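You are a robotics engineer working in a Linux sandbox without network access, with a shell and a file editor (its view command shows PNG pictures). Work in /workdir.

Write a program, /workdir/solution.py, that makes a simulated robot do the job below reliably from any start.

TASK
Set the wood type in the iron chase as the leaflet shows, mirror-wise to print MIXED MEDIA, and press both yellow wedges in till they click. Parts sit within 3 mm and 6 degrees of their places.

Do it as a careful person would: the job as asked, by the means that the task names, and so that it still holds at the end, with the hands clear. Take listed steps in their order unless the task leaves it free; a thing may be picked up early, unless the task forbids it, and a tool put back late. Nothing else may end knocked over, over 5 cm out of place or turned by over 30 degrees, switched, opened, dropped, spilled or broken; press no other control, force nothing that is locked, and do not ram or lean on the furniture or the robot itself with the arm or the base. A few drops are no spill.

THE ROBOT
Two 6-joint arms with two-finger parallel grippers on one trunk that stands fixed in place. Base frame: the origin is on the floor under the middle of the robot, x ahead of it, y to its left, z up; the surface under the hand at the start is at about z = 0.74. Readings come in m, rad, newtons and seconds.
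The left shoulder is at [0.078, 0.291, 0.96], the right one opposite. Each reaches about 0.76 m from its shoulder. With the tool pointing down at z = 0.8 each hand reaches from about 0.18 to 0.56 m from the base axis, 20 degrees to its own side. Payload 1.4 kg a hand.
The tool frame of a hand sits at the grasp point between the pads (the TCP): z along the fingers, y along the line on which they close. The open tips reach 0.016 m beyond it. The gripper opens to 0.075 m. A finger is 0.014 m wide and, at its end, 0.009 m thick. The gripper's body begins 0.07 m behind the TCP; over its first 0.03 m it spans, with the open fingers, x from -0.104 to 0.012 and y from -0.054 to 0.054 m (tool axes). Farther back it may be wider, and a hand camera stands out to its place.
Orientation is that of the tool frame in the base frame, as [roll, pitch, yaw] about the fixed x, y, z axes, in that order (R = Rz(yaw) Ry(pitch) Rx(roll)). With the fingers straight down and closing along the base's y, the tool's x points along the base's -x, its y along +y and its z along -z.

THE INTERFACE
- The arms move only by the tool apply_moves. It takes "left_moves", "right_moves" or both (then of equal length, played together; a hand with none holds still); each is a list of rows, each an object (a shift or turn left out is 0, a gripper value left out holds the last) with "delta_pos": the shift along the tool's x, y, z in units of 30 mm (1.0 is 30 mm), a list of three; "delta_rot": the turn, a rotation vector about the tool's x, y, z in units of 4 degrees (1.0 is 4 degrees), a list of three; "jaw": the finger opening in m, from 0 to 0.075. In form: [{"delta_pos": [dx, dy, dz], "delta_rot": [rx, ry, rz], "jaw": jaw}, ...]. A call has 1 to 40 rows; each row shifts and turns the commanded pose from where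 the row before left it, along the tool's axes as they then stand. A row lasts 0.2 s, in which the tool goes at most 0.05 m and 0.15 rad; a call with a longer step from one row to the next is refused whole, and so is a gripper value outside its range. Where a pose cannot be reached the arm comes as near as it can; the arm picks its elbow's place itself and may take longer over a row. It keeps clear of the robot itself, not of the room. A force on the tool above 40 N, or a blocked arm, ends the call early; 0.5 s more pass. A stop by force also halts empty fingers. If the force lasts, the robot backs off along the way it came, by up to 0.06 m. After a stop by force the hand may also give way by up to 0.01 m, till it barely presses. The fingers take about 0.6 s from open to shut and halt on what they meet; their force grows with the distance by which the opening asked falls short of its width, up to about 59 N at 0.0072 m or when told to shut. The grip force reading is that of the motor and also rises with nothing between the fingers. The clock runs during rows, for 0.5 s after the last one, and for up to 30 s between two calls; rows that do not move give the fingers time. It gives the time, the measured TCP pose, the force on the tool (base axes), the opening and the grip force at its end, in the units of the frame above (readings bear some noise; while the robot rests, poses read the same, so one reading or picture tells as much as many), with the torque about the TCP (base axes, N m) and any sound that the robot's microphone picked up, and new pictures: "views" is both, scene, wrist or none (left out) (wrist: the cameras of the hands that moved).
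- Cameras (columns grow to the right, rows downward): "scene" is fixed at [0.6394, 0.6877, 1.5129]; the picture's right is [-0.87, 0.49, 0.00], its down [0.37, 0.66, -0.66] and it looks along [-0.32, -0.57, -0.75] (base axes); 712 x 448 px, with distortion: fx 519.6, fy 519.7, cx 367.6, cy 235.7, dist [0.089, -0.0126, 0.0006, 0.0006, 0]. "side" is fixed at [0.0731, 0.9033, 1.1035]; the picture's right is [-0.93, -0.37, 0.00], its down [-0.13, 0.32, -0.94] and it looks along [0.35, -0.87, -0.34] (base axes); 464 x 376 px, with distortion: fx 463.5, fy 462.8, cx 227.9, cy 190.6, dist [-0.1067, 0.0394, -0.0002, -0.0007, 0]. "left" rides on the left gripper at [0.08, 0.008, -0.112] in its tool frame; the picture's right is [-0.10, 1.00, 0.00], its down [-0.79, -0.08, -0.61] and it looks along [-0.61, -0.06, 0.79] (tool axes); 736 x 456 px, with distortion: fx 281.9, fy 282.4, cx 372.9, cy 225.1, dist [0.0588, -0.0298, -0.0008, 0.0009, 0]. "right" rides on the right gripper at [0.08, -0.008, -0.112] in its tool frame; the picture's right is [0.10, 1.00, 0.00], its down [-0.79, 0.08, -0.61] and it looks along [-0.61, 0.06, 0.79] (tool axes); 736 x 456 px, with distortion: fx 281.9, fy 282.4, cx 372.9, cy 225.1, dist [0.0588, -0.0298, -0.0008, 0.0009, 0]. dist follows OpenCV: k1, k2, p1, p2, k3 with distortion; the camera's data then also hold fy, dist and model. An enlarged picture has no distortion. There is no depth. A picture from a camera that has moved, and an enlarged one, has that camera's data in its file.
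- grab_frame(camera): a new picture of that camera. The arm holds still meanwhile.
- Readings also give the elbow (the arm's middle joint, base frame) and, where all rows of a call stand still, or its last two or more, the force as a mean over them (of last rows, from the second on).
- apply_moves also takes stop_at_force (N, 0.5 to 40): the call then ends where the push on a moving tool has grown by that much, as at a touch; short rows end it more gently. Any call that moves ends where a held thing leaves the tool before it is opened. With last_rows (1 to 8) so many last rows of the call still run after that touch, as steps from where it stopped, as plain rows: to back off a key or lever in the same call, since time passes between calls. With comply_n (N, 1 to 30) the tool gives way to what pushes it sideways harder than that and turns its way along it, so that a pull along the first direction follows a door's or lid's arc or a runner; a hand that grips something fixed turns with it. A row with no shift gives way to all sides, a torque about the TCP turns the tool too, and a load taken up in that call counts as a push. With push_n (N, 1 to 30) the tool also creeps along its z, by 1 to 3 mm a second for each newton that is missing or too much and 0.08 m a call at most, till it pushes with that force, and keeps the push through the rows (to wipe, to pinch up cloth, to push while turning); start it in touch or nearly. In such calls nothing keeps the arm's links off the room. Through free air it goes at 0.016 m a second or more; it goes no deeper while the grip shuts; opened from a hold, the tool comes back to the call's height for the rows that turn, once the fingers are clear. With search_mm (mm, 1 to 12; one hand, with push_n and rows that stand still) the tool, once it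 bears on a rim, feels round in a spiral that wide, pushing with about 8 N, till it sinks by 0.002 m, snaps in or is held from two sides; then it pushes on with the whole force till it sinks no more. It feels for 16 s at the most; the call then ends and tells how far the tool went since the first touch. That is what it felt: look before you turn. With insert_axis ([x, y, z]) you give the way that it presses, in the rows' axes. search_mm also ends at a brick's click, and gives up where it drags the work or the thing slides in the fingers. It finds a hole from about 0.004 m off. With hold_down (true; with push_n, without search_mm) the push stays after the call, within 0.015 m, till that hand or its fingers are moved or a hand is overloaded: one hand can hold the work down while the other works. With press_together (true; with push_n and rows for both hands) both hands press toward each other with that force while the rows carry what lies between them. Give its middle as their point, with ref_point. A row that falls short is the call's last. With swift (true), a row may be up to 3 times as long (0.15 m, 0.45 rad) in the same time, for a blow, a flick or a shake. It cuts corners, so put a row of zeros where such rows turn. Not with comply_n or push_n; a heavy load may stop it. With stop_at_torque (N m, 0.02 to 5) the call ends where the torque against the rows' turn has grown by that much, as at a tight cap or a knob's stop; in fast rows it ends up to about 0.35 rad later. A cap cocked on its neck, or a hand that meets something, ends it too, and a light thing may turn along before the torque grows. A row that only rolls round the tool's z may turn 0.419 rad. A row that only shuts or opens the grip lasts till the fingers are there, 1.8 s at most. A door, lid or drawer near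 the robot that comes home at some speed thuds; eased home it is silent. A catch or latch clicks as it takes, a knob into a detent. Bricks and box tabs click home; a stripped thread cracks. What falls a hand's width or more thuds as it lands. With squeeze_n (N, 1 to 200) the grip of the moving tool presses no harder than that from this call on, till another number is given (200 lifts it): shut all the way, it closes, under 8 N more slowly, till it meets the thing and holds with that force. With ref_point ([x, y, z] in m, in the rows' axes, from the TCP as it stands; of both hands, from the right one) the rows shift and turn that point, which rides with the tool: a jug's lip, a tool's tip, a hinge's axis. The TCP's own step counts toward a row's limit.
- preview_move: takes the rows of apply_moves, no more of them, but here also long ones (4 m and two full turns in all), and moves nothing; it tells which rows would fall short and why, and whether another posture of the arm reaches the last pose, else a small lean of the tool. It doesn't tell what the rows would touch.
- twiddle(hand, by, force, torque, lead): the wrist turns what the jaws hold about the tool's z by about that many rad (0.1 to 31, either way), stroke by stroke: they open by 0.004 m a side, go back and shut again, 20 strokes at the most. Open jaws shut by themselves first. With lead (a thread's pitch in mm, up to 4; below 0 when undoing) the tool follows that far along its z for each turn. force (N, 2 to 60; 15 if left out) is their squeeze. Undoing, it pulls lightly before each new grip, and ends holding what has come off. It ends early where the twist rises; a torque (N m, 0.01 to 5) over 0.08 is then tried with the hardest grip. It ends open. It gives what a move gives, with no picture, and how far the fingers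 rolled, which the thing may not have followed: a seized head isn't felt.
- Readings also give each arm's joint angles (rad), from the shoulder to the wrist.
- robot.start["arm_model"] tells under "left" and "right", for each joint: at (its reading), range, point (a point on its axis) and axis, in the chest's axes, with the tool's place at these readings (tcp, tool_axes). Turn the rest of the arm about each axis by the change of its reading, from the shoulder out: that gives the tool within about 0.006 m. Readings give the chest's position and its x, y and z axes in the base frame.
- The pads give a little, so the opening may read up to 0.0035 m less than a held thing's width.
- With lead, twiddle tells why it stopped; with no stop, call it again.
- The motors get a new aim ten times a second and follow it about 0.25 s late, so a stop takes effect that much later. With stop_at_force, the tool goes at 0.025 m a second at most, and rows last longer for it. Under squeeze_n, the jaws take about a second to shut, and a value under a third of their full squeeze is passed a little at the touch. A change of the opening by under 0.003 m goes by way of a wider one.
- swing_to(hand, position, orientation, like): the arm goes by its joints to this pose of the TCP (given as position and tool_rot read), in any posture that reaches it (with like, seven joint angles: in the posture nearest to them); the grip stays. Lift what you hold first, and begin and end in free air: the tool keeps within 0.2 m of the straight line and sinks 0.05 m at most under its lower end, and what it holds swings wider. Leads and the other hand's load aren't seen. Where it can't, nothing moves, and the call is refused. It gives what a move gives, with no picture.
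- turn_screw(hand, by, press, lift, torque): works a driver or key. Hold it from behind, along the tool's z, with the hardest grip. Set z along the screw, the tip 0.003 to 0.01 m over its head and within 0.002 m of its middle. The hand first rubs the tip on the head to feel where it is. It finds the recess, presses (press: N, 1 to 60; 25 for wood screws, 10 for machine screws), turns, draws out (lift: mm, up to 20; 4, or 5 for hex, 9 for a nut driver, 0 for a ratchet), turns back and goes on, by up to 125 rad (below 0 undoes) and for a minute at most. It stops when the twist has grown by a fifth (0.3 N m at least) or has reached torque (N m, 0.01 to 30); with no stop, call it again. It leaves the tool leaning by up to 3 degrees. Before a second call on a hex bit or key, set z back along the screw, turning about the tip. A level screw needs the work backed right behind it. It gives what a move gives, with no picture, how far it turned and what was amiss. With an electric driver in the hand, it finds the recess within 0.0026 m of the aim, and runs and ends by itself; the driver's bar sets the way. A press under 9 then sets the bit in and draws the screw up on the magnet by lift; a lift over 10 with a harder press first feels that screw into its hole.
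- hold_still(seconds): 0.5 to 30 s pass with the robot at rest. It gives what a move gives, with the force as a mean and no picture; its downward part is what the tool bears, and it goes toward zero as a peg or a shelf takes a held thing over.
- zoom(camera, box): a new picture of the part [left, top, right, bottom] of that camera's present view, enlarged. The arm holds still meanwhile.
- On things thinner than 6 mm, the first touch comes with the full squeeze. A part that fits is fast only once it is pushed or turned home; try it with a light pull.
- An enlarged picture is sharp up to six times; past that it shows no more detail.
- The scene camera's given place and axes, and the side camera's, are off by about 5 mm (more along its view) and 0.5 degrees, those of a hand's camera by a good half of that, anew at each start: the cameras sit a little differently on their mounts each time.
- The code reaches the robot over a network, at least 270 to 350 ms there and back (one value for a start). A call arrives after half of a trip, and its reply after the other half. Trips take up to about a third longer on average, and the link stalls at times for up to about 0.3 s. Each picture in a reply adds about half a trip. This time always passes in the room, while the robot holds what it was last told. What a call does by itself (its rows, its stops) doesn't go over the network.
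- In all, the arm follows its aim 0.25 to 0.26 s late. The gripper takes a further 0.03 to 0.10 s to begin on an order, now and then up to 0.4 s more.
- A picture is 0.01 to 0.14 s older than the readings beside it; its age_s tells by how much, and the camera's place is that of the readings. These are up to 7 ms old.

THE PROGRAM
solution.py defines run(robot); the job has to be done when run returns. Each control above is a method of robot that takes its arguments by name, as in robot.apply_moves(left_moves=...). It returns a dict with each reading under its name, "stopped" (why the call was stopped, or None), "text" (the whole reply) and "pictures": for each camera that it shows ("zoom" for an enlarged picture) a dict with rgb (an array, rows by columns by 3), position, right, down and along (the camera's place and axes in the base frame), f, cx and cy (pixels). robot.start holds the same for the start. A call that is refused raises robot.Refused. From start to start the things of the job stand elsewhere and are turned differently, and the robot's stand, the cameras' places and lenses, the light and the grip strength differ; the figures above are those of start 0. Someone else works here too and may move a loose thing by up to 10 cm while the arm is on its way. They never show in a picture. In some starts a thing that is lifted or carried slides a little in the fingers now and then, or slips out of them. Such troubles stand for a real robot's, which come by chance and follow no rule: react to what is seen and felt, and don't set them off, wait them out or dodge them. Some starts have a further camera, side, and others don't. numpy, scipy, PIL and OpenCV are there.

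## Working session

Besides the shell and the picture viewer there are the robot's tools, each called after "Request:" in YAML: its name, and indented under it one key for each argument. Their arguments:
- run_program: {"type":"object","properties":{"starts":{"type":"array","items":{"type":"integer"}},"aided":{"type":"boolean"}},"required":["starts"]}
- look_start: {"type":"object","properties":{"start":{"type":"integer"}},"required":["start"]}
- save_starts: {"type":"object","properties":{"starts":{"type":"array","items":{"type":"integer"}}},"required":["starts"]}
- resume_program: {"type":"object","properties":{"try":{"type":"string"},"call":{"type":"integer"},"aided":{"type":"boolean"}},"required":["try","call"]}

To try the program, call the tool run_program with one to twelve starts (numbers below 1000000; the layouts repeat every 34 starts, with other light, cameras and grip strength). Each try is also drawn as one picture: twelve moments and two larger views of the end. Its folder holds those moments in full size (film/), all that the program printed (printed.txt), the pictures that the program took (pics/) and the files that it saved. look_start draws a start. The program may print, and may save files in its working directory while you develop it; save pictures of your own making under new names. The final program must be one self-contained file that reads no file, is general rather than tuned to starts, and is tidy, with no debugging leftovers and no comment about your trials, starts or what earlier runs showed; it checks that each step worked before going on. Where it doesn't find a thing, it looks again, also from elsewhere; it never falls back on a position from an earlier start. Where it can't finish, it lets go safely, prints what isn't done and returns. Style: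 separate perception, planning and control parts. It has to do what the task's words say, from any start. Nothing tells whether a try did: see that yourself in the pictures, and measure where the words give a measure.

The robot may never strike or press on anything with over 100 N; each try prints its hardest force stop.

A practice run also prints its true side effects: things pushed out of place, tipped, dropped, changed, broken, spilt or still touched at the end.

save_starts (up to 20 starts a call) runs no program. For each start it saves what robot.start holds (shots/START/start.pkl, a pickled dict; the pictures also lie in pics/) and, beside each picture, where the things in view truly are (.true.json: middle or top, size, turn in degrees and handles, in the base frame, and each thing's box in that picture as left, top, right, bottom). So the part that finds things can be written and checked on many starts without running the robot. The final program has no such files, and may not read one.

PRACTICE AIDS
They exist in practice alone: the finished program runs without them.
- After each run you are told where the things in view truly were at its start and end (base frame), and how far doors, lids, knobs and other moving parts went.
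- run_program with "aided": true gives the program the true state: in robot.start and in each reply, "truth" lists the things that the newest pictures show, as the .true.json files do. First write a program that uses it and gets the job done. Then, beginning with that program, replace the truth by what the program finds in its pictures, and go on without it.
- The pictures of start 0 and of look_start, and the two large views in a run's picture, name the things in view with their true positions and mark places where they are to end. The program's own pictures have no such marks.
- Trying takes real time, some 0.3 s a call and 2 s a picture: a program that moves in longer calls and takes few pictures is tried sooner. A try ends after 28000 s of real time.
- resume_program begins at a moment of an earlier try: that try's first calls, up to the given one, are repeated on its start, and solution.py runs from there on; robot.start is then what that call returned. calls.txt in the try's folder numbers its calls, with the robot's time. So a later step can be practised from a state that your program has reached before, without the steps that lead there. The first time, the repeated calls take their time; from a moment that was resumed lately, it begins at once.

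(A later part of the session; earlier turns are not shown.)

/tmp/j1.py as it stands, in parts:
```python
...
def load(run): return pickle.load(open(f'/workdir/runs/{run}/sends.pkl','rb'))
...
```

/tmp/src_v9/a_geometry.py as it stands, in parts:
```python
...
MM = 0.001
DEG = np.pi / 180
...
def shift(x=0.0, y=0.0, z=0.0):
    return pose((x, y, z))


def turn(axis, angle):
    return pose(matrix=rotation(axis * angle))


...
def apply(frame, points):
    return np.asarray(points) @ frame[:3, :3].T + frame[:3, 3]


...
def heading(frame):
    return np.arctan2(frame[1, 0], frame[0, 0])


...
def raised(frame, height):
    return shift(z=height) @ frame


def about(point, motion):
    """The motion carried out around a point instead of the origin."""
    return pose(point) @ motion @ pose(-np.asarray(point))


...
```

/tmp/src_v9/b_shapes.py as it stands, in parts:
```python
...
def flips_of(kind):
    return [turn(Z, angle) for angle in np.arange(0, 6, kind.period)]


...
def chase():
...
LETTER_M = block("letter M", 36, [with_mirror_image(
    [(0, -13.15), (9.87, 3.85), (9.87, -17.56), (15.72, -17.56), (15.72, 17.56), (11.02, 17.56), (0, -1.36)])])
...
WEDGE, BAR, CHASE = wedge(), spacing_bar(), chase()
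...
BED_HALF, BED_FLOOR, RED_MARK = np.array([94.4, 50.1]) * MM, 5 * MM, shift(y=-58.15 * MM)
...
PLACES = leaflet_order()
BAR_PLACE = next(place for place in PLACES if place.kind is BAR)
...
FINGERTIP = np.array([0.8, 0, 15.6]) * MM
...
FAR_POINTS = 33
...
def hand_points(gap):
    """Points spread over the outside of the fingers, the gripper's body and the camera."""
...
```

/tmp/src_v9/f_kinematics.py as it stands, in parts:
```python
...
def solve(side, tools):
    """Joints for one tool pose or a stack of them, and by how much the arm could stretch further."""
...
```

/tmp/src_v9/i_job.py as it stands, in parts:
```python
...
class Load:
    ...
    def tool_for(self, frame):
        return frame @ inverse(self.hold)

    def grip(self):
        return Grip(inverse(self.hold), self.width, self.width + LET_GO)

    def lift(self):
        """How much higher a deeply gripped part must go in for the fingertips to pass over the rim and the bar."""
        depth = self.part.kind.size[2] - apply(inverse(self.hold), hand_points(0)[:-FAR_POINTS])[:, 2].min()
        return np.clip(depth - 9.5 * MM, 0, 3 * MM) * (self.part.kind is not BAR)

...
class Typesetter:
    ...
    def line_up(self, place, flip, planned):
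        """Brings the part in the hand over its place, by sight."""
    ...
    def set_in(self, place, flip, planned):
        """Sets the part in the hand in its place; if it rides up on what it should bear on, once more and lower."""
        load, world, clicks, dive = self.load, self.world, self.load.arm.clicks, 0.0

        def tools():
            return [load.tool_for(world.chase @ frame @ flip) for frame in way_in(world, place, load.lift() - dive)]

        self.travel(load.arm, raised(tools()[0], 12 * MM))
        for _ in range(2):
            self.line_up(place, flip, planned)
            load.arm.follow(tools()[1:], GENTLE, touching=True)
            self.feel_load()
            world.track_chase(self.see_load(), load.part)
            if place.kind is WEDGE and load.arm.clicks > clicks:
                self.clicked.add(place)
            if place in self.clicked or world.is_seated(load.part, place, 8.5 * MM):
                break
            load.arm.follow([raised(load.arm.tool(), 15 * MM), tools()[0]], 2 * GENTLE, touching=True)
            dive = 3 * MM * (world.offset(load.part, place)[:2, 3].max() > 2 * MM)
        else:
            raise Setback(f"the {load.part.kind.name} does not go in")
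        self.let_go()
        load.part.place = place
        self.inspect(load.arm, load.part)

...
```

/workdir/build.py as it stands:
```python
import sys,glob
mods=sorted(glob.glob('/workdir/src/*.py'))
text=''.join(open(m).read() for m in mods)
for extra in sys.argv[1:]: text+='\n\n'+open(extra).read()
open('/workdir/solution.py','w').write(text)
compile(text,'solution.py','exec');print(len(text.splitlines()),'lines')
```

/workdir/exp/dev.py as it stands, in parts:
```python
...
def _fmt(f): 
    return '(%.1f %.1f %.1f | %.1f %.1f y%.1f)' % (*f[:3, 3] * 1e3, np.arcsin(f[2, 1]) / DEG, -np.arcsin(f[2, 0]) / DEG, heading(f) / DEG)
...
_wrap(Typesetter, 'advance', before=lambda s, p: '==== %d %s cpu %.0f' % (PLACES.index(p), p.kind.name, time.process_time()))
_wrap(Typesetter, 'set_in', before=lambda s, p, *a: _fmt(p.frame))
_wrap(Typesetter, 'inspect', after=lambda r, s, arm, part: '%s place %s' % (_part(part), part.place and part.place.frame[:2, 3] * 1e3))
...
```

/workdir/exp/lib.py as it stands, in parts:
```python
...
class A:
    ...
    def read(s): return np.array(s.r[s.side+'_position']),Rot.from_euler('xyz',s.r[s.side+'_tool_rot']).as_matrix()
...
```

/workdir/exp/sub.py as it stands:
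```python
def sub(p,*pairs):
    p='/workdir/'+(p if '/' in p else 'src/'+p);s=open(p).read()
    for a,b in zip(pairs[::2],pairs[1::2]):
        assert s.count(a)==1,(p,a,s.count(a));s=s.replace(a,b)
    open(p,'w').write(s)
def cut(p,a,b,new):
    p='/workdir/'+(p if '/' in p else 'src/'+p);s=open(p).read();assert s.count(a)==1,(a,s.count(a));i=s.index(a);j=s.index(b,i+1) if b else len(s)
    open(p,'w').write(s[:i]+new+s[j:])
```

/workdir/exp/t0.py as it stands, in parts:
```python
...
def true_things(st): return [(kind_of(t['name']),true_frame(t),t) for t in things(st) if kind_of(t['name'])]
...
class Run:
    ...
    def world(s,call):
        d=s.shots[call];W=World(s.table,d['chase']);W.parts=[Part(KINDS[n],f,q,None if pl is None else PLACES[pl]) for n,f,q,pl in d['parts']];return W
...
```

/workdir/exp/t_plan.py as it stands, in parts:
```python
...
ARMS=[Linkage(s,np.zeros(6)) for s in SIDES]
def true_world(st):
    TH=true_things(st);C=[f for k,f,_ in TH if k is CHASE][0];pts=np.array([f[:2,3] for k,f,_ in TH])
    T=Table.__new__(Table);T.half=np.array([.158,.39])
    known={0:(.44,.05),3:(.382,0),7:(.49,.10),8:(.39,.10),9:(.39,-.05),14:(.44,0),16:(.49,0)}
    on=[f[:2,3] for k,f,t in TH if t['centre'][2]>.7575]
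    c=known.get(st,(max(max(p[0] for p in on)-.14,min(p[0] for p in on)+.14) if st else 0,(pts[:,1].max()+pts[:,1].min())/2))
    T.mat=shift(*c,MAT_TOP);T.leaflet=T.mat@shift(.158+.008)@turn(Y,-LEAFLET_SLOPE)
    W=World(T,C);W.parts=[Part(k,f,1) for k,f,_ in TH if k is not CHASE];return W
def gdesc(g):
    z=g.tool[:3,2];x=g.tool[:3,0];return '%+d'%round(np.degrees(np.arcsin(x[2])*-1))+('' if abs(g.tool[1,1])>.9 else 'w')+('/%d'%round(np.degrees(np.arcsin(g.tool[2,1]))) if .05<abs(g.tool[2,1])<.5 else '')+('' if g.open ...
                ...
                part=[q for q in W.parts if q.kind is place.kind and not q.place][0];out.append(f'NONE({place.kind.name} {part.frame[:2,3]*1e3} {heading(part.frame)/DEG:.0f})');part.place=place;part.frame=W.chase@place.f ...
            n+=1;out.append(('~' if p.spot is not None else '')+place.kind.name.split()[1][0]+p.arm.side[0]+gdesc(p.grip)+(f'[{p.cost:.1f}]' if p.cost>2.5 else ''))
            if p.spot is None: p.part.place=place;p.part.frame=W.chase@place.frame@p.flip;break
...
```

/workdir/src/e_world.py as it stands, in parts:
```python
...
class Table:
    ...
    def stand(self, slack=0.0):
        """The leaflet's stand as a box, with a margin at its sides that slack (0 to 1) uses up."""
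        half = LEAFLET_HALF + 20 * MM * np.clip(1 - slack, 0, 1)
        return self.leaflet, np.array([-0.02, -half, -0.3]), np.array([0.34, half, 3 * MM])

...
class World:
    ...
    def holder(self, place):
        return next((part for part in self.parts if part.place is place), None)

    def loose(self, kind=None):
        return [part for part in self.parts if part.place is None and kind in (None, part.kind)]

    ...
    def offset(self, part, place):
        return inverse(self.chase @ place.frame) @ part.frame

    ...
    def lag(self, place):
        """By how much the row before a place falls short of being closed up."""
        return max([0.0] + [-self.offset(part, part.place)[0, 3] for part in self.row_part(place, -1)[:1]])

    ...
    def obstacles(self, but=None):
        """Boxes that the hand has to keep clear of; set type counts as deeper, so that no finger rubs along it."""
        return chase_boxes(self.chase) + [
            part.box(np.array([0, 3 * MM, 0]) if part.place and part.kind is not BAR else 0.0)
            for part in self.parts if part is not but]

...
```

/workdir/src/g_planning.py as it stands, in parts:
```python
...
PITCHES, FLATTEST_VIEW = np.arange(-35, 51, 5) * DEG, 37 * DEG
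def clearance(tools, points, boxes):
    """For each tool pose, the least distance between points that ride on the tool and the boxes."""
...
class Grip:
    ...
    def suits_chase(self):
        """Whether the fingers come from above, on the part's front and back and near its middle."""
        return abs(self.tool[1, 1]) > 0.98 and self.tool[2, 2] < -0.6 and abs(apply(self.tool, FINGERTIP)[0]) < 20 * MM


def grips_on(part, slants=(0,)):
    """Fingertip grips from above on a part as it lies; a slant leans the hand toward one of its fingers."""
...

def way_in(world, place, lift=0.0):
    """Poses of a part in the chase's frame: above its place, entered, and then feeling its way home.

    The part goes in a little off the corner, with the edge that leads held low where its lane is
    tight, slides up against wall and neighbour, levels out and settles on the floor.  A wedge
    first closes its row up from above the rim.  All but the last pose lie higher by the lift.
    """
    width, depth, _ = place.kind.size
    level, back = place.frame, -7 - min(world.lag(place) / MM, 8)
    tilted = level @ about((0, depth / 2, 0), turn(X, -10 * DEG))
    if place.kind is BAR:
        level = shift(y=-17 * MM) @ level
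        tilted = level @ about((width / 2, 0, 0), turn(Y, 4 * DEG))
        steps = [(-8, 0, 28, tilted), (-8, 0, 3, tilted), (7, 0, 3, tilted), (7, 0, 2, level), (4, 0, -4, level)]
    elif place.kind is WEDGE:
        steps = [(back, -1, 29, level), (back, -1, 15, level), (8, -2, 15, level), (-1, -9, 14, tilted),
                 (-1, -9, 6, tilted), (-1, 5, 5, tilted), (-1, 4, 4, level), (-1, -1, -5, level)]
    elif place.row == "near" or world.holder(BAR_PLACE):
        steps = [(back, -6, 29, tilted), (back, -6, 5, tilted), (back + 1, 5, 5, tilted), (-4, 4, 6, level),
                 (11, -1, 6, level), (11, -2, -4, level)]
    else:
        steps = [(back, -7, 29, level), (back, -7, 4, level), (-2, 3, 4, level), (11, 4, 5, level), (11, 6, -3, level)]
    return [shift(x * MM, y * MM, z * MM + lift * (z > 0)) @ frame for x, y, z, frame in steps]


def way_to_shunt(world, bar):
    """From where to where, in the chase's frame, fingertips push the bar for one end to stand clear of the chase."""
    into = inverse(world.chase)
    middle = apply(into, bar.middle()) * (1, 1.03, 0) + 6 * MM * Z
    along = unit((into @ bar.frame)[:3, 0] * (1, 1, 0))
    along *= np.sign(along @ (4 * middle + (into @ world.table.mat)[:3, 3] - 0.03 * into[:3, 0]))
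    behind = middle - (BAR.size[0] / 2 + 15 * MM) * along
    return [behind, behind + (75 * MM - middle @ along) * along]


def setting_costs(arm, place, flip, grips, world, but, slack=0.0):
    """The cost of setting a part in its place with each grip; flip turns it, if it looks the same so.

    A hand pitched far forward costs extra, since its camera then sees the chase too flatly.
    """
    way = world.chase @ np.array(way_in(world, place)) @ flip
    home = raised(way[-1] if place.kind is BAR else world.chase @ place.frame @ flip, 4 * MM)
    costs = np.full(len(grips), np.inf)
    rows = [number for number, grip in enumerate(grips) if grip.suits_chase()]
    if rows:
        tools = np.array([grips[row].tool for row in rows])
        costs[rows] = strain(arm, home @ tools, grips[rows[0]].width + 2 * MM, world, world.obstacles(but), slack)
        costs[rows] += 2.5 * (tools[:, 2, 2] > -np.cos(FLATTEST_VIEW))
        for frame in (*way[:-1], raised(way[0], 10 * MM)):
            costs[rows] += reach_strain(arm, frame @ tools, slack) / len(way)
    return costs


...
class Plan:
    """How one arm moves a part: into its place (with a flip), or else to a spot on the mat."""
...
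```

```bash
cd /workdir; export OMP_NUM_THREADS=1 OPENBLAS_NUM_THREADS=1; sed -n 150,216p src/b_shapes.py; sed -n 228,277p src/b_shapes.py; cat > /tmp/v10.py <<'EOF'
exec(open('/workdir/exp/t_plan.py').read().split("if __name__")[0])
for st in range(29):
    try:
        C=[f for k,f,_ in true_things(st) if k is CHASE][0];print(st,C[:2,3]*1e3,round(heading(C)/DEG),end=' | ')
    except Exception as e: print(st,'none',end=' | ')
print()
W=true_world(28)
for place in PLACES:
    if place.kind is not WEDGE:
        part=[q for q in W.parts if q.kind is place.kind and not q.place][0];part.place=place;part.frame=W.chase@place.frame
w=W.loose(WEDGE)[0];G=grips_on(w)
for place in [p for p in PLACES if p.kind is WEDGE]:
  print(place.row,(W.chase@place.frame)[:3,3]*1e3)
  for arm in ARMS:
    for flip in flips_of(WEDGE):
        c=[setting_costs(arm,place,flip,G,W,w,s) for s in (0,.5,1)]
        print(' ',arm.side,round(heading(flip)/DEG),[round(x.min(),1) for x in c])
place=[p for p in PLACES if p.kind is WEDGE][0]
for arm in ARMS:
  for g in G:
    if g.suits_chase() and abs(apply(g.tool,FINGERTIP)[0])<1e-4 and g.opening-g.width>.012:
        way=W.chase@np.array(way_in(W,place));T=way@g.tool;j,stc=solve(arm.side,T)
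        home=raised(W.chase@place.frame,4*MM)@g.tool;pts=hand_points(g.width+2*MM)
        print(arm.side,gdesc(g),'x',T[0][:3,0],'stretch',stc*1e3,'pitch %.0f roll %.0f'%(np.abs(j[:,3]).max()/DEG,np.abs(j[:,5]).max()/DEG),'stand %.0f fingers %.1f body %.0f'%(clearance(home[None],pts,[W.table.stand(1)])[0]*1e3,clearance(home[None],pts[:-FAR_POINTS],W.obstacles(w))[0]*1e3,clearance(home[None],pts[-FAR_POINTS:],W.obstacles(w))[0]*1e3))
EOF
python3 /tmp/v10.py
```

```text
    outline = Outline()
    outline.add_prism(rectangle(186, 18), 0, 13, colour=BROWN, crease_colour=BRIGHT, radius=0.5, step=3)
    return Kind("spacing bar", np.array([186, 18, 13]) * MM, outline.finish(), np.pi)


def chase():
    outline = Outline()
    for (width, depth), facing, colour, trust in ((220, 131.1), 1, IRON, 0.6), ((188.85, 100.2), -1, BRIGHT, 0.3):
        corners = np.c_[rectangle(width, depth), np.full(4, 16)]
        for a, b in zip(corners, np.roll(corners, -1, 0)):
            outline.add(a, b, Z, facing * np.cross(b - a, Z), colour, BRIGHT, trust=trust, crease_trust=1, step=4)
    outline.add_figure(rectangle(60, 11, -58.15), 17.3, 0.01, RED)
    return Kind("iron chase", np.array([220, 131.1, 16]) * MM, outline.finish(), 2 * np.pi)


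LETTER_M = block("letter M", 36, [with_mirror_image(
    [(0, -13.15), (9.87, 3.85), (9.87, -17.56), (15.72, -17.56), (15.72, 17.56), (11.02, 17.56), (0, -1.36)])])
LETTER_X = block("letter X", 30, [with_mirror_image(
    [(0, -5.31), (8.22, -17.68), (10.78, -17.68), (13.04, -16.17), (13.04, -14.44), (3.5, 0),
     (13.04, 14.44), (13.04, 16.17), (10.78, 17.68), (8.22, 17.68), (0, 5.31)])], 180)
LETTER_D = block("letter D", 28, [[(11.76, -17.64), (11.76, 17.64)] + half_ellipse(0.54, 12.21, 17.64),
                                  ([(5.88, -11.82), (5.88, 11.82)] + half_ellipse(1.27, 6.98, 11.82))[::-1]])
LETTER_A = block("letter A", 33, [with_mirror_image(
    [(0, -9.68), (6.19, -9.68), (9.24, -17.61), (12.16, -17.61), (14.49, -16.52), (14.49, -15.08), (2.01, 17.61)]),
    [(0, 6.61), (3.95, -3.82), (-3.95, -3.82)]])
LETTER_E = block("letter E", 25, [with_lower_half(
    [(10.21, 17.67), (-10.21, 17.67), (-10.21, 11.86), (4.31, 11.86), (4.31, 2.92), (-6.57, 2.92)])])
LETTER_I = block("letter I", 17, [rectangle(5.86, 35.28)], 180)
DIAMOND = block("red diamond", 34, [[(13.72, 0), (0, 17.31), (-13.72, 0), (0, -17.31)],
                                    [(5.54, 0), (0, -7.04), (-5.54, 0), (0, 7.04)]], 180, RED)
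STAR = block("blue star", 31, [[(radius * np.cos(i * np.pi / 8), radius * np.sin(i * np.pi / 8))
                                for i, radius in enumerate((14.1, 6.6) * 8)]], 180, BLUE)
WEDGE, BAR, CHASE = wedge(), spacing_bar(), chase()

MAT_TOP, MAT_HALF = 0.746, np.array([0.156, 0.39])
BED_HALF, BED_FLOOR, RED_MARK = np.array([94.4, 50.1]) * MM, 5 * MM, shift(y=-58.15 * MM)
FAR_ROW = (LETTER_M, LETTER_I, LETTER_X, LETTER_E, LETTER_D, DIAMOND)
NEAR_ROW = (STAR, LETTER_M, LETTER_E, LETTER_D, LETTER_I, LETTER_A)
SMALL_KINDS = tuple(dict.fromkeys(FAR_ROW + NEAR_ROW + (WEDGE,)))


@dataclass(eq=False)
class Place:
    """Where a part belongs in the chase when all is pushed up into the far right corner."""
    kind: Kind
    frame: np.ndarray
    row: str


def row_places(kinds, row, far_side):
    end, places = BED_HALF[0], []
    for kind in kinds:
        width, depth, _ = kind.size
        places.append(Place(kind, shift(end - width / 2, far_side - depth / 2, BED_FLOOR), row))
        end -= width
    return places


def leaflet_order():
    """The far row, the bar, the near row, then the wedges; each row fills from its right end."""
    far = row_places(FAR_ROW + (WEDGE,), "far", BED_HALF[1])
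    bar = row_places((BAR,), "middle", BED_HALF[1] - 40 * MM)
    near = row_places(NEAR_ROW + (WEDGE,), "near", BED_HALF[1] - 58 * MM)
    return far[:-1] + bar + near[:-1] + far[-1:] + near[-1:]


PLACES = leaflet_order()


# ======================================================================================
# The hand
# ======================================================================================

SIDES = {"left": 1, "right": -1}
FINGERTIP = np.array([0.8, 0, 15.6]) * MM
WIDEST = 0.075
FAR_POINTS = 33
# A finger takes up the room of a stair of boxes: each one's underside, back and thickness, in millimetres.
FINGER_STEPS = ((15.6, -7, 9), (6.4, -34, 9), (-15, -58, 19), (-37, -82, 27), (-58, -104, 27))
CAMERA = np.array([0.08, 0, -0.1112])


def nominal_mount(side):
    sign = SIDES[side]
    axes = np.array([[-0.098 * sign, 0.9952, 0], [-0.7878, -0.0773 * sign, -0.6112],
                     [-0.6083, -0.0598 * sign, 0.7913]]).T
    return pose(CAMERA + 0.008 * sign * Y, Rotation.from_matrix(axes).as_matrix())


def on_finger(points, gap, sign):
    """Tool coordinates of points that are given in millimetres from one finger's pad."""
    return (np.array(points) * MM + (0, gap / 2, 0)) * (1, sign, 1)


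def finger_outline(gap):
    outline, black = Outline(), (-0.3, -0.45, -0.25)
    outer = [(6.75, 2.06, 15.7), (6.9, 6.9, -12.23), (7.21, 18.14, -40)]
    inner = [(6.12, -0.12, 15.53), (-4.38, -0.26, 15.47), (-17.71, -0.3, 0), (-40.11, 1.24, -25)]
    for sign, (line, facing) in itertools.product((1, -1), ((outer, Y), (inner, -Y))):
        corners = on_finger(line, gap, sign) / MM
        for a, b in zip(corners, corners[1:]):
            outline.add(a, b, X, sign * facing, black, relief=0.001, step=1)
    return outline.finish()


def hand_hulls(gap):
    """Corners of convex pieces that together fill the fingers and the gripper's body."""
    tip = [(x, y, 15.6) for x in (6.5, -4.4) for y in (0, 2.1)]
    middle = [(x, y, -12.2) for x in (7, -28.5) for y in (0, 7)]
    knee = [(x, y, -40) for x in (7.3, -56) for y in (0, 18.2)]
    root = [(x, y, -70) for x in (9, -92) for y in (0, 27)]
    pieces = [on_finger(piece, gap, sign) for sign in (1, -1)
              for piece in (tip + middle, middle + knee, knee + root)]
    return pieces + [np.array(list(itertools.product((12, -104), (-54, 54), (-70, -100)))) * MM]


def hand_points(gap):
0 [386.  60.] -84 | 1 [382.  50.] -90 | 2 [429. -38.] -90 | 3 [291.  -5.] 74 | 4 [415.   5.] 88 | 5 [382.  50.] -90 | 6 [429.   0.] -90 | 7 [511. 105.] -2 | 8 [332. 100.] -90 | 9 [332. -50.] -90 | 10 [482.  50.] -90 | 11 [382. 100.] -90 | 12 [382.  50.] -90 | 13 [432.  50.] -90 | 14 [354.   5.] -180 | 15 [403. -76.] -89 | 16 [432.   0.] -90 | 17 [482.  50.] -90 | 18 [476. 149.] -91 | 19 [482. 100.] -90 | 20 [427.  42.] -90 | 21 [432. 100.] -90 | 22 [382.  50.] -90 | 23 [462.  57.] -92 | 24 [374.  76.] -90 | 25 [479. 166.] -90 | 26 [332. 150.] -90 | 27 [482. 100.] -90 | 28 [512. -45.] -92 | 
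far [546.   37.5 751. ]
  left 0 [np.float64(inf), np.float64(inf), np.float64(inf)]
  left 180 [np.float64(inf), np.float64(inf), np.float64(inf)]
  right 0 [np.float64(inf), np.float64(inf), np.float64(inf)]
  right 180 [np.float64(inf), np.float64(inf), np.float64(inf)]
near [488.   39.5 751. ]
  left 0 [np.float64(0.0), np.float64(0.0), np.float64(0.0)]
  left 180 [np.float64(0.0), np.float64(0.0), np.float64(0.0)]
  right 0 [np.float64(0.3), np.float64(0.1), np.float64(0.1)]
  right 180 [np.float64(0.3), np.float64(0.1), np.float64(0.1)]
left -35 x [0.  0.8 0.6] stretch [-116.1 -115.7 -124.8 -139.8 -139.7 -150.7 -123.3 -119.6] pitch 107 roll 51 stand 50 fingers -6.7 body 8
left -30 x [0.  0.9 0.5] stretch [-105.2 -104.4 -113.3 -130.9 -130.6 -141.7 -111.7 -107.7] pitch 104 roll 53 stand 50 fingers -4.0 body 19
left -25 x [0.  0.9 0.4] stretch [ -94.1  -93.1 -101.7 -121.7 -121.4 -132.6 -100.2  -95.9] pitch 102 roll 55 stand 50 fingers -4.0 body 31
left -20 x [0.  0.9 0.3] stretch [ -83.2  -81.9  -90.1 -112.5 -112.  -123.4  -88.7  -84.2] pitch 100 roll 56 stand 50 fingers -4.0 body 42
left -15 x [0.  1.  0.3] stretch [ -72.2  -70.7  -78.6 -103.1 -102.5 -114.   -77.3  -72.6] pitch 98 roll 58 stand 50 fingers -3.3 body 50
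left -10 x [0.  1.  0.2] stretch [ -61.4  -59.7  -67.2  -93.6  -92.9 -104.7  -66.   -61.1] pitch 96 roll 59 stand 50 fingers -0.5 body 50
left -5 x [0.  1.  0.1] stretch [-50.7 -48.8 -55.9 -84.1 -83.3 -95.2 -54.9 -49.8] pitch 94 roll 61 stand 50 fingers 0.2 body 50
left +0 x [0. 1. 0.] stretch [-40.2 -38.2 -44.8 -74.6 -73.7 -85.8 -44.1 -38.8] pitch 92 roll 62 stand 50 fingers 0.2 body 50
left +5 x [ 0.   1.  -0.1] stretch [-30.  -27.9 -34.1 -65.3 -64.3 -76.6 -33.6 -28.2] pitch 90 roll 63 stand 50 fingers 0.2 body 50
left +10 x [ 0.   1.  -0.2] stretch [-20.2 -17.9 -23.6 -56.  -55.  -67.5 -23.4 -17.9] pitch 89 roll 64 stand 50 fingers 0.3 body 50
left +15 x [ 0.   1.  -0.3] stretch [-10.6  -8.3 -13.5 -46.8 -45.8 -58.5 -13.7  -8. ] pitch 87 roll 65 stand 50 fingers 0.5 body 50
left +20 x [ 0.   0.9 -0.3] stretch [ -1.5   0.9  -3.8 -37.8 -36.7 -49.7  -4.3   1.4] pitch 85 roll 66 stand 50 fingers 0.7 body 50
left +25 x [ 0.   0.9 -0.4] stretch [  7.3   9.6   5.5 -29.  -27.9 -41.1   4.5  10.3] pitch 84 roll 66 stand 50 fingers 1.1 body 50
left +30 x [ 0.   0.9 -0.5] stretch [ 15.6  17.8  14.3 -20.4 -19.3 -32.6  12.8  18.6] pitch 82 roll 67 stand 50 fingers 1.9 body 50
left +35 x [ 0.   0.8 -0.6] stretch [ 23.4  25.5  22.7 -12.  -11.  -24.5  20.6  26.4] pitch 80 roll 67 stand 50 fingers 2.2 body 50
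left +40 x [ 0.   0.8 -0.6] stretch [ 30.7  32.7  30.4  -3.8  -2.9 -16.6  27.8  33.5] pitch 78 roll 68 stand 50 fingers 1.9 body 50
left +45 x [ 0.   0.7 -0.7] stretch [37.5 39.2 37.7  4.1  4.9 -9.  34.4 40.1] pitch 75 roll 68 stand 50 fingers 1.7 body 50
left +50 x [ 0.   0.6 -0.8] stretch [43.8 45.3 44.4 11.8 12.5 -1.6 40.5 46. ] pitch 73 roll 68 stand 50 fingers 1.5 body 50
left -35 x [-0.  -0.8  0.6] stretch [41.8 42.5 41.8 13.1 13.3 -0.7 37.1 42.2] pitch 79 roll 106 stand 50 fingers 1.2 body 50
left -30 x [-0.  -0.9  0.5] stretch [37.7 38.8 37.5  7.3  7.7 -6.2 33.5 38.7] pitch 81 roll 106 stand 50 fingers 1.6 body 50
left -25 x [-0.  -0.9  0.4] stretch [ 32.9  34.3  32.5   1.    1.6 -12.2  29.1  34.5] pitch 83 roll 107 stand 50 fingers 2.0 body 50
left -20 x [-0.  -0.9  0.3] stretch [ 27.4  29.   26.6  -5.8  -5.1 -18.7  23.8  29.3] pitch 86 roll 108 stand 50 fingers 2.2 body 50
left -15 x [-0.  -1.   0.3] stretch [ 21.1  23.   20.  -13.1 -12.3 -25.7  17.8  23.3] pitch 88 roll 109 stand 50 fingers 2.0 body 50
left -10 x [-0.  -1.   0.2] stretch [ 14.1  16.1  12.6 -20.9 -20.  -33.2  10.9  16.6] pitch 89 roll 110 stand 50 fingers 1.9 body 50
left -5 x [-0.  -1.   0.1] stretch [  6.4   8.6   4.4 -29.1 -28.1 -41.2   3.3   9. ] pitch 91 roll 111 stand 50 fingers 1.8 body 50
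left +0 x [-0. -1.  0.] stretch [ -1.9   0.3  -4.4 -37.6 -36.6 -49.6  -5.    0.6] pitch 93 roll 113 stand 50 fingers 1.8 body 50
left +5 x [-0.  -1.  -0.1] stretch [-11.   -8.7 -13.9 -46.7 -45.7 -58.4 -14.1  -8.5] pitch 95 roll 115 stand 50 fingers 1.8 body 50
left +10 x [-0.  -1.  -0.2] stretch [-20.6 -18.3 -24.  -56.2 -55.1 -67.7 -23.8 -18.3] pitch 97 roll 116 stand 50 fingers 1.9 body 50
left +15 x [-0.  -1.  -0.3] stretch [-30.7 -28.5 -34.7 -65.8 -64.8 -77.2 -34.2 -28.7] pitch 99 roll 118 stand 50 fingers 2.0 body 50
left +20 x [-0.  -0.9 -0.3] stretch [-41.4 -39.2 -45.9 -75.7 -74.8 -86.9 -45.  -39.7] pitch 102 roll 121 stand 50 fingers 2.2 body 50
left +25 x [-0.  -0.9 -0.4] stretch [-52.4 -50.4 -57.5 -85.8 -84.9 -96.9 -56.4 -51.2] pitch 104 roll 123 stand 50 fingers 2.4 body 50
left +30 x [-0.  -0.9 -0.5] stretch [ -63.9  -62.   -69.5  -96.   -95.2 -107.   -68.2  -63.2] pitch 106 roll 126 stand 50 fingers 2.4 body 50
left +35 x [-0.  -0.8 -0.6] stretch [ -75.7  -73.9  -81.9 -106.3 -105.6 -117.2  -80.4  -75.6] pitch 109 roll 128 stand 50 fingers 1.7 body 46
left +40 x [-0.  -0.8 -0.6] stretch [ -87.7  -86.2  -94.5 -116.7 -116.1 -127.5  -92.9  -88.3] pitch 112 roll 132 stand 50 fingers 1.0 body 34
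left +45 x [-0.  -0.7 -0.7] stretch [ -99.9  -98.7 -107.2 -127.  -126.6 -137.9 -105.6 -101.2] pitch 115 roll 135 stand 50 fingers 0.2 body 20
left +50 x [-0.  -0.6 -0.8] stretch [-112.2 -111.3 -120.1 -137.3 -137.  -148.1 -118.5 -114.3] pitch 119 roll 139 stand 50 fingers -0.5 body 5
right -35 x [0.  0.8 0.6] stretch [34.7 35.3 41.3 11.  11.2 -2.2 32.9 37.6] pitch 71 roll 120 stand 50 fingers -6.7 body 8
right -30 x [0.  0.9 0.5] stretch [ 26.2  27.1  33.6   1.1   1.5 -11.6  25.2  30.1] pitch 74 roll 119 stand 50 fingers -4.0 body 19
right -25 x [0.  0.9 0.4] stretch [ 16.9  18.2  25.   -9.2  -8.6 -21.6  16.7  21.7] pitch 78 roll 120 stand 50 fingers -4.0 body 31
right -20 x [0.  0.9 0.3] stretch [  6.9   8.4  15.7 -20.  -19.3 -32.    7.4  12.5] pitch 81 roll 120 stand 50 fingers -4.0 body 42
right -15 x [0.  1.  0.3] stretch [ -3.9  -2.2   5.6 -31.2 -30.4 -42.9  -2.7   2.4] pitch 84 roll 121 stand 50 fingers -3.3 body 50
right -10 x [0.  1.  0.2] stretch [-15.3 -13.4  -5.3 -42.8 -42.  -54.2 -13.6  -8.4] pitch 87 roll 122 stand 50 fingers -0.5 body 50
right -5 x [0.  1.  0.1] stretch [-27.3 -25.3 -16.8 -54.8 -53.9 -65.9 -25.1 -20. ] pitch 89 roll 123 stand 50 fingers 0.2 body 50
right +0 x [0. 1. 0.] stretch [-39.9 -37.9 -28.9 -67.1 -66.1 -78.  -37.3 -32.2] pitch 92 roll 124 stand 50 fingers 0.2 body 50
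right +5 x [ 0.   1.  -0.1] stretch [-53.1 -51.  -41.6 -79.8 -78.8 -90.4 -50.2 -45.1] pitch 95 roll 125 stand 50 fingers 0.2 body 50
right +10 x [ 0.   1.  -0.2] stretch [ -66.7  -64.6  -54.9  -92.6  -91.7 -103.   -63.5  -58.6] pitch 97 roll 127 stand 50 fingers 0.3 body 50
right +15 x [ 0.   1.  -0.3] stretch [ -80.6  -78.5  -68.5 -105.6 -104.7 -115.8  -77.3  -72.4] pitch 100 roll 129 stand 50 fingers 0.5 body 50
right +20 x [ 0.   0.9 -0.3] stretch [ -94.8  -92.8  -82.5 -118.7 -117.8 -128.7  -91.4  -86.7] pitch 103 roll 131 stand 50 fingers 0.7 body 50
right +25 x [ 0.   0.9 -0.4] stretch [-109.2 -107.3  -96.7 -131.7 -130.9 -141.6 -105.8 -101.2] pitch 106 roll 133 stand 50 fingers 1.1 body 50
right +30 x [ 0.   0.9 -0.5] stretch [-123.6 -122.  -111.1 -144.7 -143.9 -154.5 -120.4 -116. ] pitch 109 roll 135 stand 50 fingers 1.9 body 50
right +35 x [ 0.   0.8 -0.6] stretch [-138.1 -136.7 -125.5 -157.5 -156.9 -167.2 -135.1 -130.9] pitch 112 roll 138 stand 50 fingers 2.2 body 50
right +40 x [ 0.   0.8 -0.6] stretch [-152.6 -151.3 -140.  -170.1 -169.6 -179.8 -149.8 -145.7] pitch 115 roll 141 stand 50 fingers 1.9 body 50
right +45 x [ 0.   0.7 -0.7] stretch [-166.8 -165.8 -154.3 -182.5 -182.1 -192.2 -164.3 -160.5] pitch 119 roll 144 stand 50 fingers 1.7 body 50
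right +50 x [ 0.   0.6 -0.8] stretch [-180.7 -180.  -168.4 -194.5 -194.2 -204.2 -178.7 -175.1] pitch 122 roll 147 stand 50 fingers 1.5 body 50
right -35 x [-0.  -0.8  0.6] stretch [-187.6 -187.3 -175.4 -200.1 -200.  -209.7 -186.1 -182.8] pitch 109 roll 43 stand 50 fingers 1.2 body 50
right -30 x [-0.  -0.9  0.5] stretch [-174.9 -174.3 -162.5 -189.4 -189.2 -199.  -172.9 -169.4] pitch 106 roll 45 stand 50 fingers 1.6 body 50
right -25 x [-0.  -0.9  0.4] stretch [-161.8 -160.9 -149.4 -178.2 -177.9 -187.9 -159.5 -155.8] pitch 103 roll 47 stand 50 fingers 2.0 body 50
right -20 x [-0.  -0.9  0.3] stretch [-148.5 -147.4 -136.  -166.7 -166.2 -176.4 -145.9 -141.9] pitch 101 roll 48 stand 50 fingers 2.2 body 50
right -15 x [-0.  -1.   0.3] stretch [-135.  -133.6 -122.4 -154.9 -154.3 -164.6 -132.1 -127.9] pitch 98 roll 49 stand 50 fingers 2.0 body 50
right -10 x [-0.  -1.   0.2] stretch [-121.3 -119.7 -108.8 -142.7 -142.  -152.5 -118.2 -113.9] pitch 96 roll 51 stand 50 fingers 1.9 body 50
right -5 x [-0.  -1.   0.1] stretch [-107.4 -105.7  -95.  -130.3 -129.5 -140.2 -104.3  -99.8] pitch 93 roll 52 stand 50 fingers 1.8 body 50
right +0 x [-0. -1.  0.] stretch [ -93.6  -91.7  -81.3 -117.7 -116.8 -127.8  -90.4  -85.7] pitch 91 roll 52 stand 50 fingers 1.8 body 50
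right +5 x [-0.  -1.  -0.1] stretch [ -79.8  -77.8  -67.8 -105.1 -104.1 -115.3  -76.6  -71.8] pitch 88 roll 53 stand 50 fingers 1.8 body 50
right +10 x [-0.  -1.  -0.2] stretch [ -66.1  -64.   -54.4  -92.3  -91.4 -102.7  -63.   -58. ] pitch 86 roll 54 stand 50 fingers 1.9 body 50
right +15 x [-0.  -1.  -0.3] stretch [-52.6 -50.4 -41.1 -79.5 -78.5 -90.1 -49.6 -44.5] pitch 83 roll 54 stand 50 fingers 2.0 body 50
right +20 x [-0.  -0.9 -0.3] stretch [-39.2 -37.1 -28.1 -66.7 -65.7 -77.5 -36.5 -31.3] pitch 81 roll 55 stand 50 fingers 2.2 body 50
right +25 x [-0.  -0.9 -0.4] stretch [-26.1 -24.  -15.4 -53.9 -52.9 -65.  -23.7 -18.4] pitch 78 roll 55 stand 50 fingers 2.4 body 50
right +30 x [-0.  -0.9 -0.5] stretch [-13.3 -11.2  -3.1 -41.1 -40.1 -52.5 -11.3  -6. ] pitch 75 roll 54 stand 50 fingers 2.4 body 50
right +35 x [-0.  -0.8 -0.6] stretch [ -0.8   1.1   8.8 -28.4 -27.5 -40.1   0.8   6.1] pitch 72 roll 54 stand 50 fingers 1.7 body 46
right +40 x [-0.  -0.8 -0.6] stretch [ 11.3  13.1  20.4 -15.8 -14.9 -27.7  12.3  17.6] pitch 68 roll 54 stand 50 fingers 1.0 body 34
right +45 x [-0.  -0.7 -0.7] stretch [ 23.   24.6  31.4  -3.2  -2.4 -15.5  23.4  28.6] pitch 65 roll 53 stand 50 fingers 0.2 body 20
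right +50 x [-0.  -0.6 -0.8] stretch [34.3 35.6 42.   9.4 10.  -3.3 33.9 39. ] pitch 60 roll 52 stand 50 fingers -0.5 body 5
```

```bash
cd /workdir; export OMP_NUM_THREADS=1 OPENBLAS_NUM_THREADS=1; sed -n 136,149p src/b_shapes.py; grep -n "flip" src/*.py exp/dev.py exp/dry.py exp/t_plan.py | cut -c1-190
```

```text
    if letter:
        cells = [np.int32(np.array(polygon) / STENCIL_CELL + STENCIL_SIZE / 2) for polygon in figure]
        outline.stencil = cv2.fillPoly(np.zeros((STENCIL_SIZE,) * 2, np.uint8), cells, 1)
    return Kind(name, np.array([width, 40, BODY_HEIGHT]) * MM, outline.finish(), period * DEG)


def wedge():
    outline = Outline()
    outline.add_prism([(5.3, 0), (8, 7.2), (8, 21), (-8, 21), (-8, 7.2), (-5.3, 0)], -19, 19,
                      np.array([X, Z, -Y]), colour=YELLOW, crease_trust=0.6, step=1.5)
    return Kind("yellow wedge", np.array([16, 38, 21]) * MM, outline.finish(), np.pi)


def spacing_bar():
src/b_shapes.py:121:def flips_of(kind):
src/b_shapes.py:127:    return max((frame @ flip for flip in flips_of(kind)), key=lambda way: way[:3, 0] @ other[:3, 0])
src/g_planning.py:215:def setting_costs(arm, place, flip, grips, world, but, slack=0.0):
src/g_planning.py:216:    """The cost of setting a part in its place with each grip; flip turns it, if it looks the same so.
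src/g_planning.py:220:    way = world.chase @ np.array(way_in(world, place)) @ flip
src/g_planning.py:221:    home = raised(way[-1] if place.kind is BAR else world.chase @ place.frame @ flip, 4 * MM)
src/g_planning.py:251:    """How one arm moves a part: into its place (with a flip), or else to a spot on the mat."""
src/g_planning.py:256:    flip: np.ndarray = None
src/g_planning.py:291:        for flip in flips_of(part.kind):
src/g_planning.py:292:            costs = taking + setting_costs(arm, place, flip, grips, world, part, slack)
src/g_planning.py:293:            plans.append(Plan(costs.min(), part, arm, grips[costs.argmin()], flip=flip))
src/g_planning.py:316:    for arm, flip in itertools.product(arms, flips_of(part.kind)):
src/g_planning.py:317:        costs = setting_costs(arm, place, flip, grips, world, part, slack) if place else 0.0
src/i_job.py:273:    def line_up(self, place, flip, planned):
src/i_job.py:279:                    setting_costs(load.arm, place, flip, [load.grip()], world, load.part, 1.3)[0]):
src/i_job.py:281:            tool = load.tool_for(world.chase @ way_in(world, place, load.lift())[0] @ flip)
src/i_job.py:292:    def set_in(self, place, flip, planned):
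src/i_job.py:297:            return [load.tool_for(world.chase @ frame @ flip) for frame in way_in(world, place, load.lift() - dive)]
src/i_job.py:301:            self.line_up(place, flip, planned)
src/i_job.py:415:            self.set_in(place, plan.flip, plan.grip)
exp/t_plan.py:22:            if p.spot is None: p.part.place=place;p.part.frame=W.chase@place.frame@p.flip;break
```

```bash
cd /workdir; export OMP_NUM_THREADS=1 OPENBLAS_NUM_THREADS=1; python3 - <<'EOF'
exec(open('/workdir/exp/sub.py').read())
cut('src/g_planning.py','def way_in(world, place, lift=0.0):','def way_to_shunt(','''@dataclass
class Entry:
    """How a part goes into its place: flipped, if it looks the same so, and with which edge leading."""
    place: Place
    flip: np.ndarray
    near_edge_leads: bool = False

    def across(self, y):
        """An offset across the lane, mirrored about the lane's middle if the near edge leads."""
        return self.place.kind.size[1] - LANE_WIDTH - y if self.near_edge_leads else y


def lane_is_tight(world, place):
    return place.row == "near" or (place.row == "far" and bool(world.holder(BAR_PLACE)))


def entries(world, place):
    leads = (False, True) if lane_is_tight(world, place) else (False,)
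    return [Entry(place, flip, lead) for flip in flips_of(place.kind) for lead in leads]


def way_in(world, entry, lift=0.0):
    """Poses of a part in the chase's frame: above its place, entered, and then feeling its way home.

    The part goes in a little off the corner, with the edge that leads held low where its lane is
    tight, slides up against wall and neighbour, levels out and settles on the floor.  A wedge
    first closes its row up from above the rim.  All but the last pose lie higher by the lift.
    """
    place, side = entry.place, -1 if entry.near_edge_leads else 1
    width, depth, _ = place.kind.size
    level, back = place.frame, -7 - min(world.lag(place) / MM, 8)
    tilted = level @ about((0, side * depth / 2, 0), turn(X, -side * 10 * DEG))
    if place.kind is BAR:
        level = shift(y=-17 * MM) @ level
        tilted = level @ about((width / 2, 0, 0), turn(Y, 4 * DEG))
        steps = [(-8, 0, 28, tilted), (-8, 0, 3, tilted), (7, 0, 3, tilted), (7, 0, 2, level), (4, 0, -4, level)]
    elif place.kind is WEDGE:
        steps = [(back, -1, 29, level), (back, -1, 15, level), (8, -2, 15, level), (-1, -9, 14, tilted),
                 (-1, -9, 6, tilted), (-1, 5, 5, tilted), (-1, 4, 4, level), (-1, -1, -5, level)]
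    elif lane_is_tight(world, place):
        steps = [(back, -6, 29, tilted), (back, -6, 5, tilted), (back + 1, 5, 5, tilted), (-4, 4, 6, level),
                 (11, -1, 6, level), (11, -2, -4, level)]
    else:
        steps = [(back, -7, 29, level), (back, -7, 4, level), (-2, 3, 4, level), (11, 4, 5, level), (11, 6, -3, level)]
    return [shift(x * MM, entry.across(y * MM), z * MM + lift * (z > 0)) @ frame @ entry.flip
            for x, y, z, frame in steps]


''')
sub('src/g_planning.py','''def setting_costs(arm, place, flip, grips, world, but, slack=0.0):
    """The cost of setting a part in its place with each grip; flip turns it, if it looks the same so.

    A hand pitched far forward costs extra, since its camera then sees the chase too flatly.
    """
    way = world.chase @ np.array(way_in(world, place)) @ flip
    home = raised(way[-1] if place.kind is BAR else world.chase @ place.frame @ flip, 4 * MM)
''','''def setting_costs(arm, entry, grips, world, but, slack=0.0):
    """The cost of setting a part in its place with each grip.

    A hand pitched far forward costs extra, since its camera then sees the chase too flatly, and so
    does a leading near edge, which pushes away from the corner that the type is set into.
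    """
    way = world.chase @ np.array(way_in(world, entry))
    home = raised(way[-1] if entry.place is BAR_PLACE else world.chase @ entry.place.frame @ entry.flip, 4 * MM)
''','''        costs[rows] += 2.5 * (tools[:, 2, 2] > -np.cos(FLATTEST_VIEW))
''','''        costs[rows] += 2.5 * (tools[:, 2, 2] > -np.cos(FLATTEST_VIEW)) + 1.5 * entry.near_edge_leads
''','''into its place (with a flip), or else''','''into its place (by an entry), or else''',
'''    flip: np.ndarray = None
''','''    entry: Entry = None
''','''        for flip in flips_of(part.kind):
            costs = taking + setting_costs(arm, place, flip, grips, world, part, slack)
            plans.append(Plan(costs.min(), part, arm, grips[costs.argmin()], flip=flip))
''','''        for entry in entries(world, place):
            costs = taking + setting_costs(arm, entry, grips, world, part, slack)
            plans.append(Plan(costs.min(), part, arm, grips[costs.argmin()], entry))
''','''    for arm, flip in itertools.product(arms, flips_of(part.kind)):
        costs = setting_costs(arm, place, flip, grips, world, part, slack) if place else 0.0
''','''    for arm, entry in itertools.product(arms, entries(world, place) if place else [None]):
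        costs = setting_costs(arm, entry, grips, world, part, slack) if entry else 0.0
''')
sub('src/b_shapes.py','''FAR_ROW = (LETTER_M''','''LANE_WIDTH = 2 * BED_HALF[1] - LETTER_M.size[1] - BAR.size[1]
FAR_ROW = (LETTER_M''')
sub('src/i_job.py','''    def line_up(self, place, flip, planned):''','''    def line_up(self, entry, planned):''',
'''setting_costs(load.arm, place, flip, [load.grip()]''','''setting_costs(load.arm, entry, [load.grip()]''',
'''way_in(world, place, load.lift())[0] @ flip)''','''way_in(world, entry, load.lift())[0])''',
'''    def set_in(self, place, flip, planned):''','''    def set_in(self, entry, planned):''',
'''        load, world, clicks, dive = self.load, self.world, self.load.arm.clicks, 0.0
''','''        load, world, place, clicks, dive = self.load, self.world, entry.place, self.load.arm.clicks, 0.0
''',
'''[load.tool_for(world.chase @ frame @ flip) for frame in way_in(world, place, load.lift() - dive)]''','''[load.tool_for(world.chase @ frame) for frame in way_in(world, entry, load.lift() - dive)]''',
'''self.line_up(place, flip, planned)''','''self.line_up(entry, planned)''',
'''            dive = 3 * MM * (world.offset(load.part, place)[:2, 3].max() > 2 * MM)
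''','''            along, across = world.offset(load.part, place)[:2, 3]
            dive = 3 * MM * (max(along, entry.across(across)) > 2 * MM)
''',
'''self.set_in(place, plan.flip, plan.grip)''','''self.set_in(plan.entry, plan.grip)''')
sub('exp/t_plan.py','place.frame@p.flip','place.frame@p.entry.flip',"+gdesc(p.grip)+","+gdesc(p.grip)+('*' if p.entry and p.entry.near_edge_leads else '')+")
sub('exp/dev.py',"before=lambda s, p, *a: _fmt(p.frame))","before=lambda s, e, *a: _fmt(e.place.frame) + ' MIRROR' * e.near_edge_leads)")
EOF
awk 'length>120{print FILENAME": "FNR}' src/*.py; nproc; python3 build.py; (for s in 28 25 27 7 10 3; do python3 exp/t_plan.py $s & done; wait)
```

```text
1
2378 lines
7 19 27s Ml+25 Il+20 Xl+20 El+5 Dl+5 ~dr+30[2.6] dl+0 bl+15 sl+30 ~Ml+0w Ml+20 ~Er+0 El+15 ~Dl+25w Dl+10 Il+30 Al+5 wl+5 wl+35
3 17 30s Ml+0 Il+5 Xl-5n Er+0 Dl+10 dr+20 bl+15 sr+0 Ml-15 ~Er+0 Er+0 ~Dl+0 Dl+0 Ir+0 Al+0 wr+0 wl+0
25 21 34s Ml+10 Il+15 Xl+0 ~El+40[3.2] El+0 Dl+5 ~dr+45w[5.0] dl-20 ~bl-15/-10[3.9] bl+0 sl+30 Ml-5 ~Er+0w[2.6] El+25 ~Dl+35w[2.9] Dl+0 ~Il+50[4.8] Il+0 Al+15 wl+20 wl+35
27 22 35s Ml+25 Ir+35 Xl-15 ~El+35w[3.0] El+10 Dl-5 ~dl+50w[4.7] dl+0 ~bl+39/10[5.6] bl+0 sr+25 ~Ml+0w Ml+10 ~Er+35w[4.5] Er+35 Dl+30 ~Ir+15w[3.0] Il+30 ~Al+25w Al+0 wl+0 wl+20
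28 22 35s ~Ml+0w Mr-10 Ir+20 ~Xl+15[2.5] Xr+25 ~Er+0 Er+30 ~Dl+0[2.8] Dr+35 dl+35 ~br+34/-10[5.6] br+25 sr+10 Ml+35*[3.1] ~Er+20w[2.6] Er+20 ~Dl+0w[2.6] Dr+25 Ir+30 Al+30 wl-20*[2.5] wr+35
10 23 36s ~Ml+30[3.0] Mr+25 ~Ir+30w[3.5] Ir+25 ~Xl+40w[3.8] Xl+25 Er+35 Dl+15 ~dr+15[2.9] dl+35 bl+15 ~sr+40w[3.9] sr+15 ~Mr+45[4.8] Ml+20 Er+35 Dl-20 ~Il+40w[3.6] Il+5 Al+0 wl-5 ~wr+0[2.7] wl+30
```

```bash
cd /workdir; export OMP_NUM_THREADS=1 OPENBLAS_NUM_THREADS=1; cat > exp/mirror.py <<'EOF'
_o_entries = entries
def entries(world, place):
    es = _o_entries(world, place)
    return [e for e in es if e.near_edge_leads] or es
EOF
python3 exp/dry.py 13 | tail -2; python3 build.py exp/dev.py exp/mirror.py
```

```text
The type is set and both wedges have clicked.
13 rows 2792 calls 283 pics 157 cpu 25
2501 lines
```

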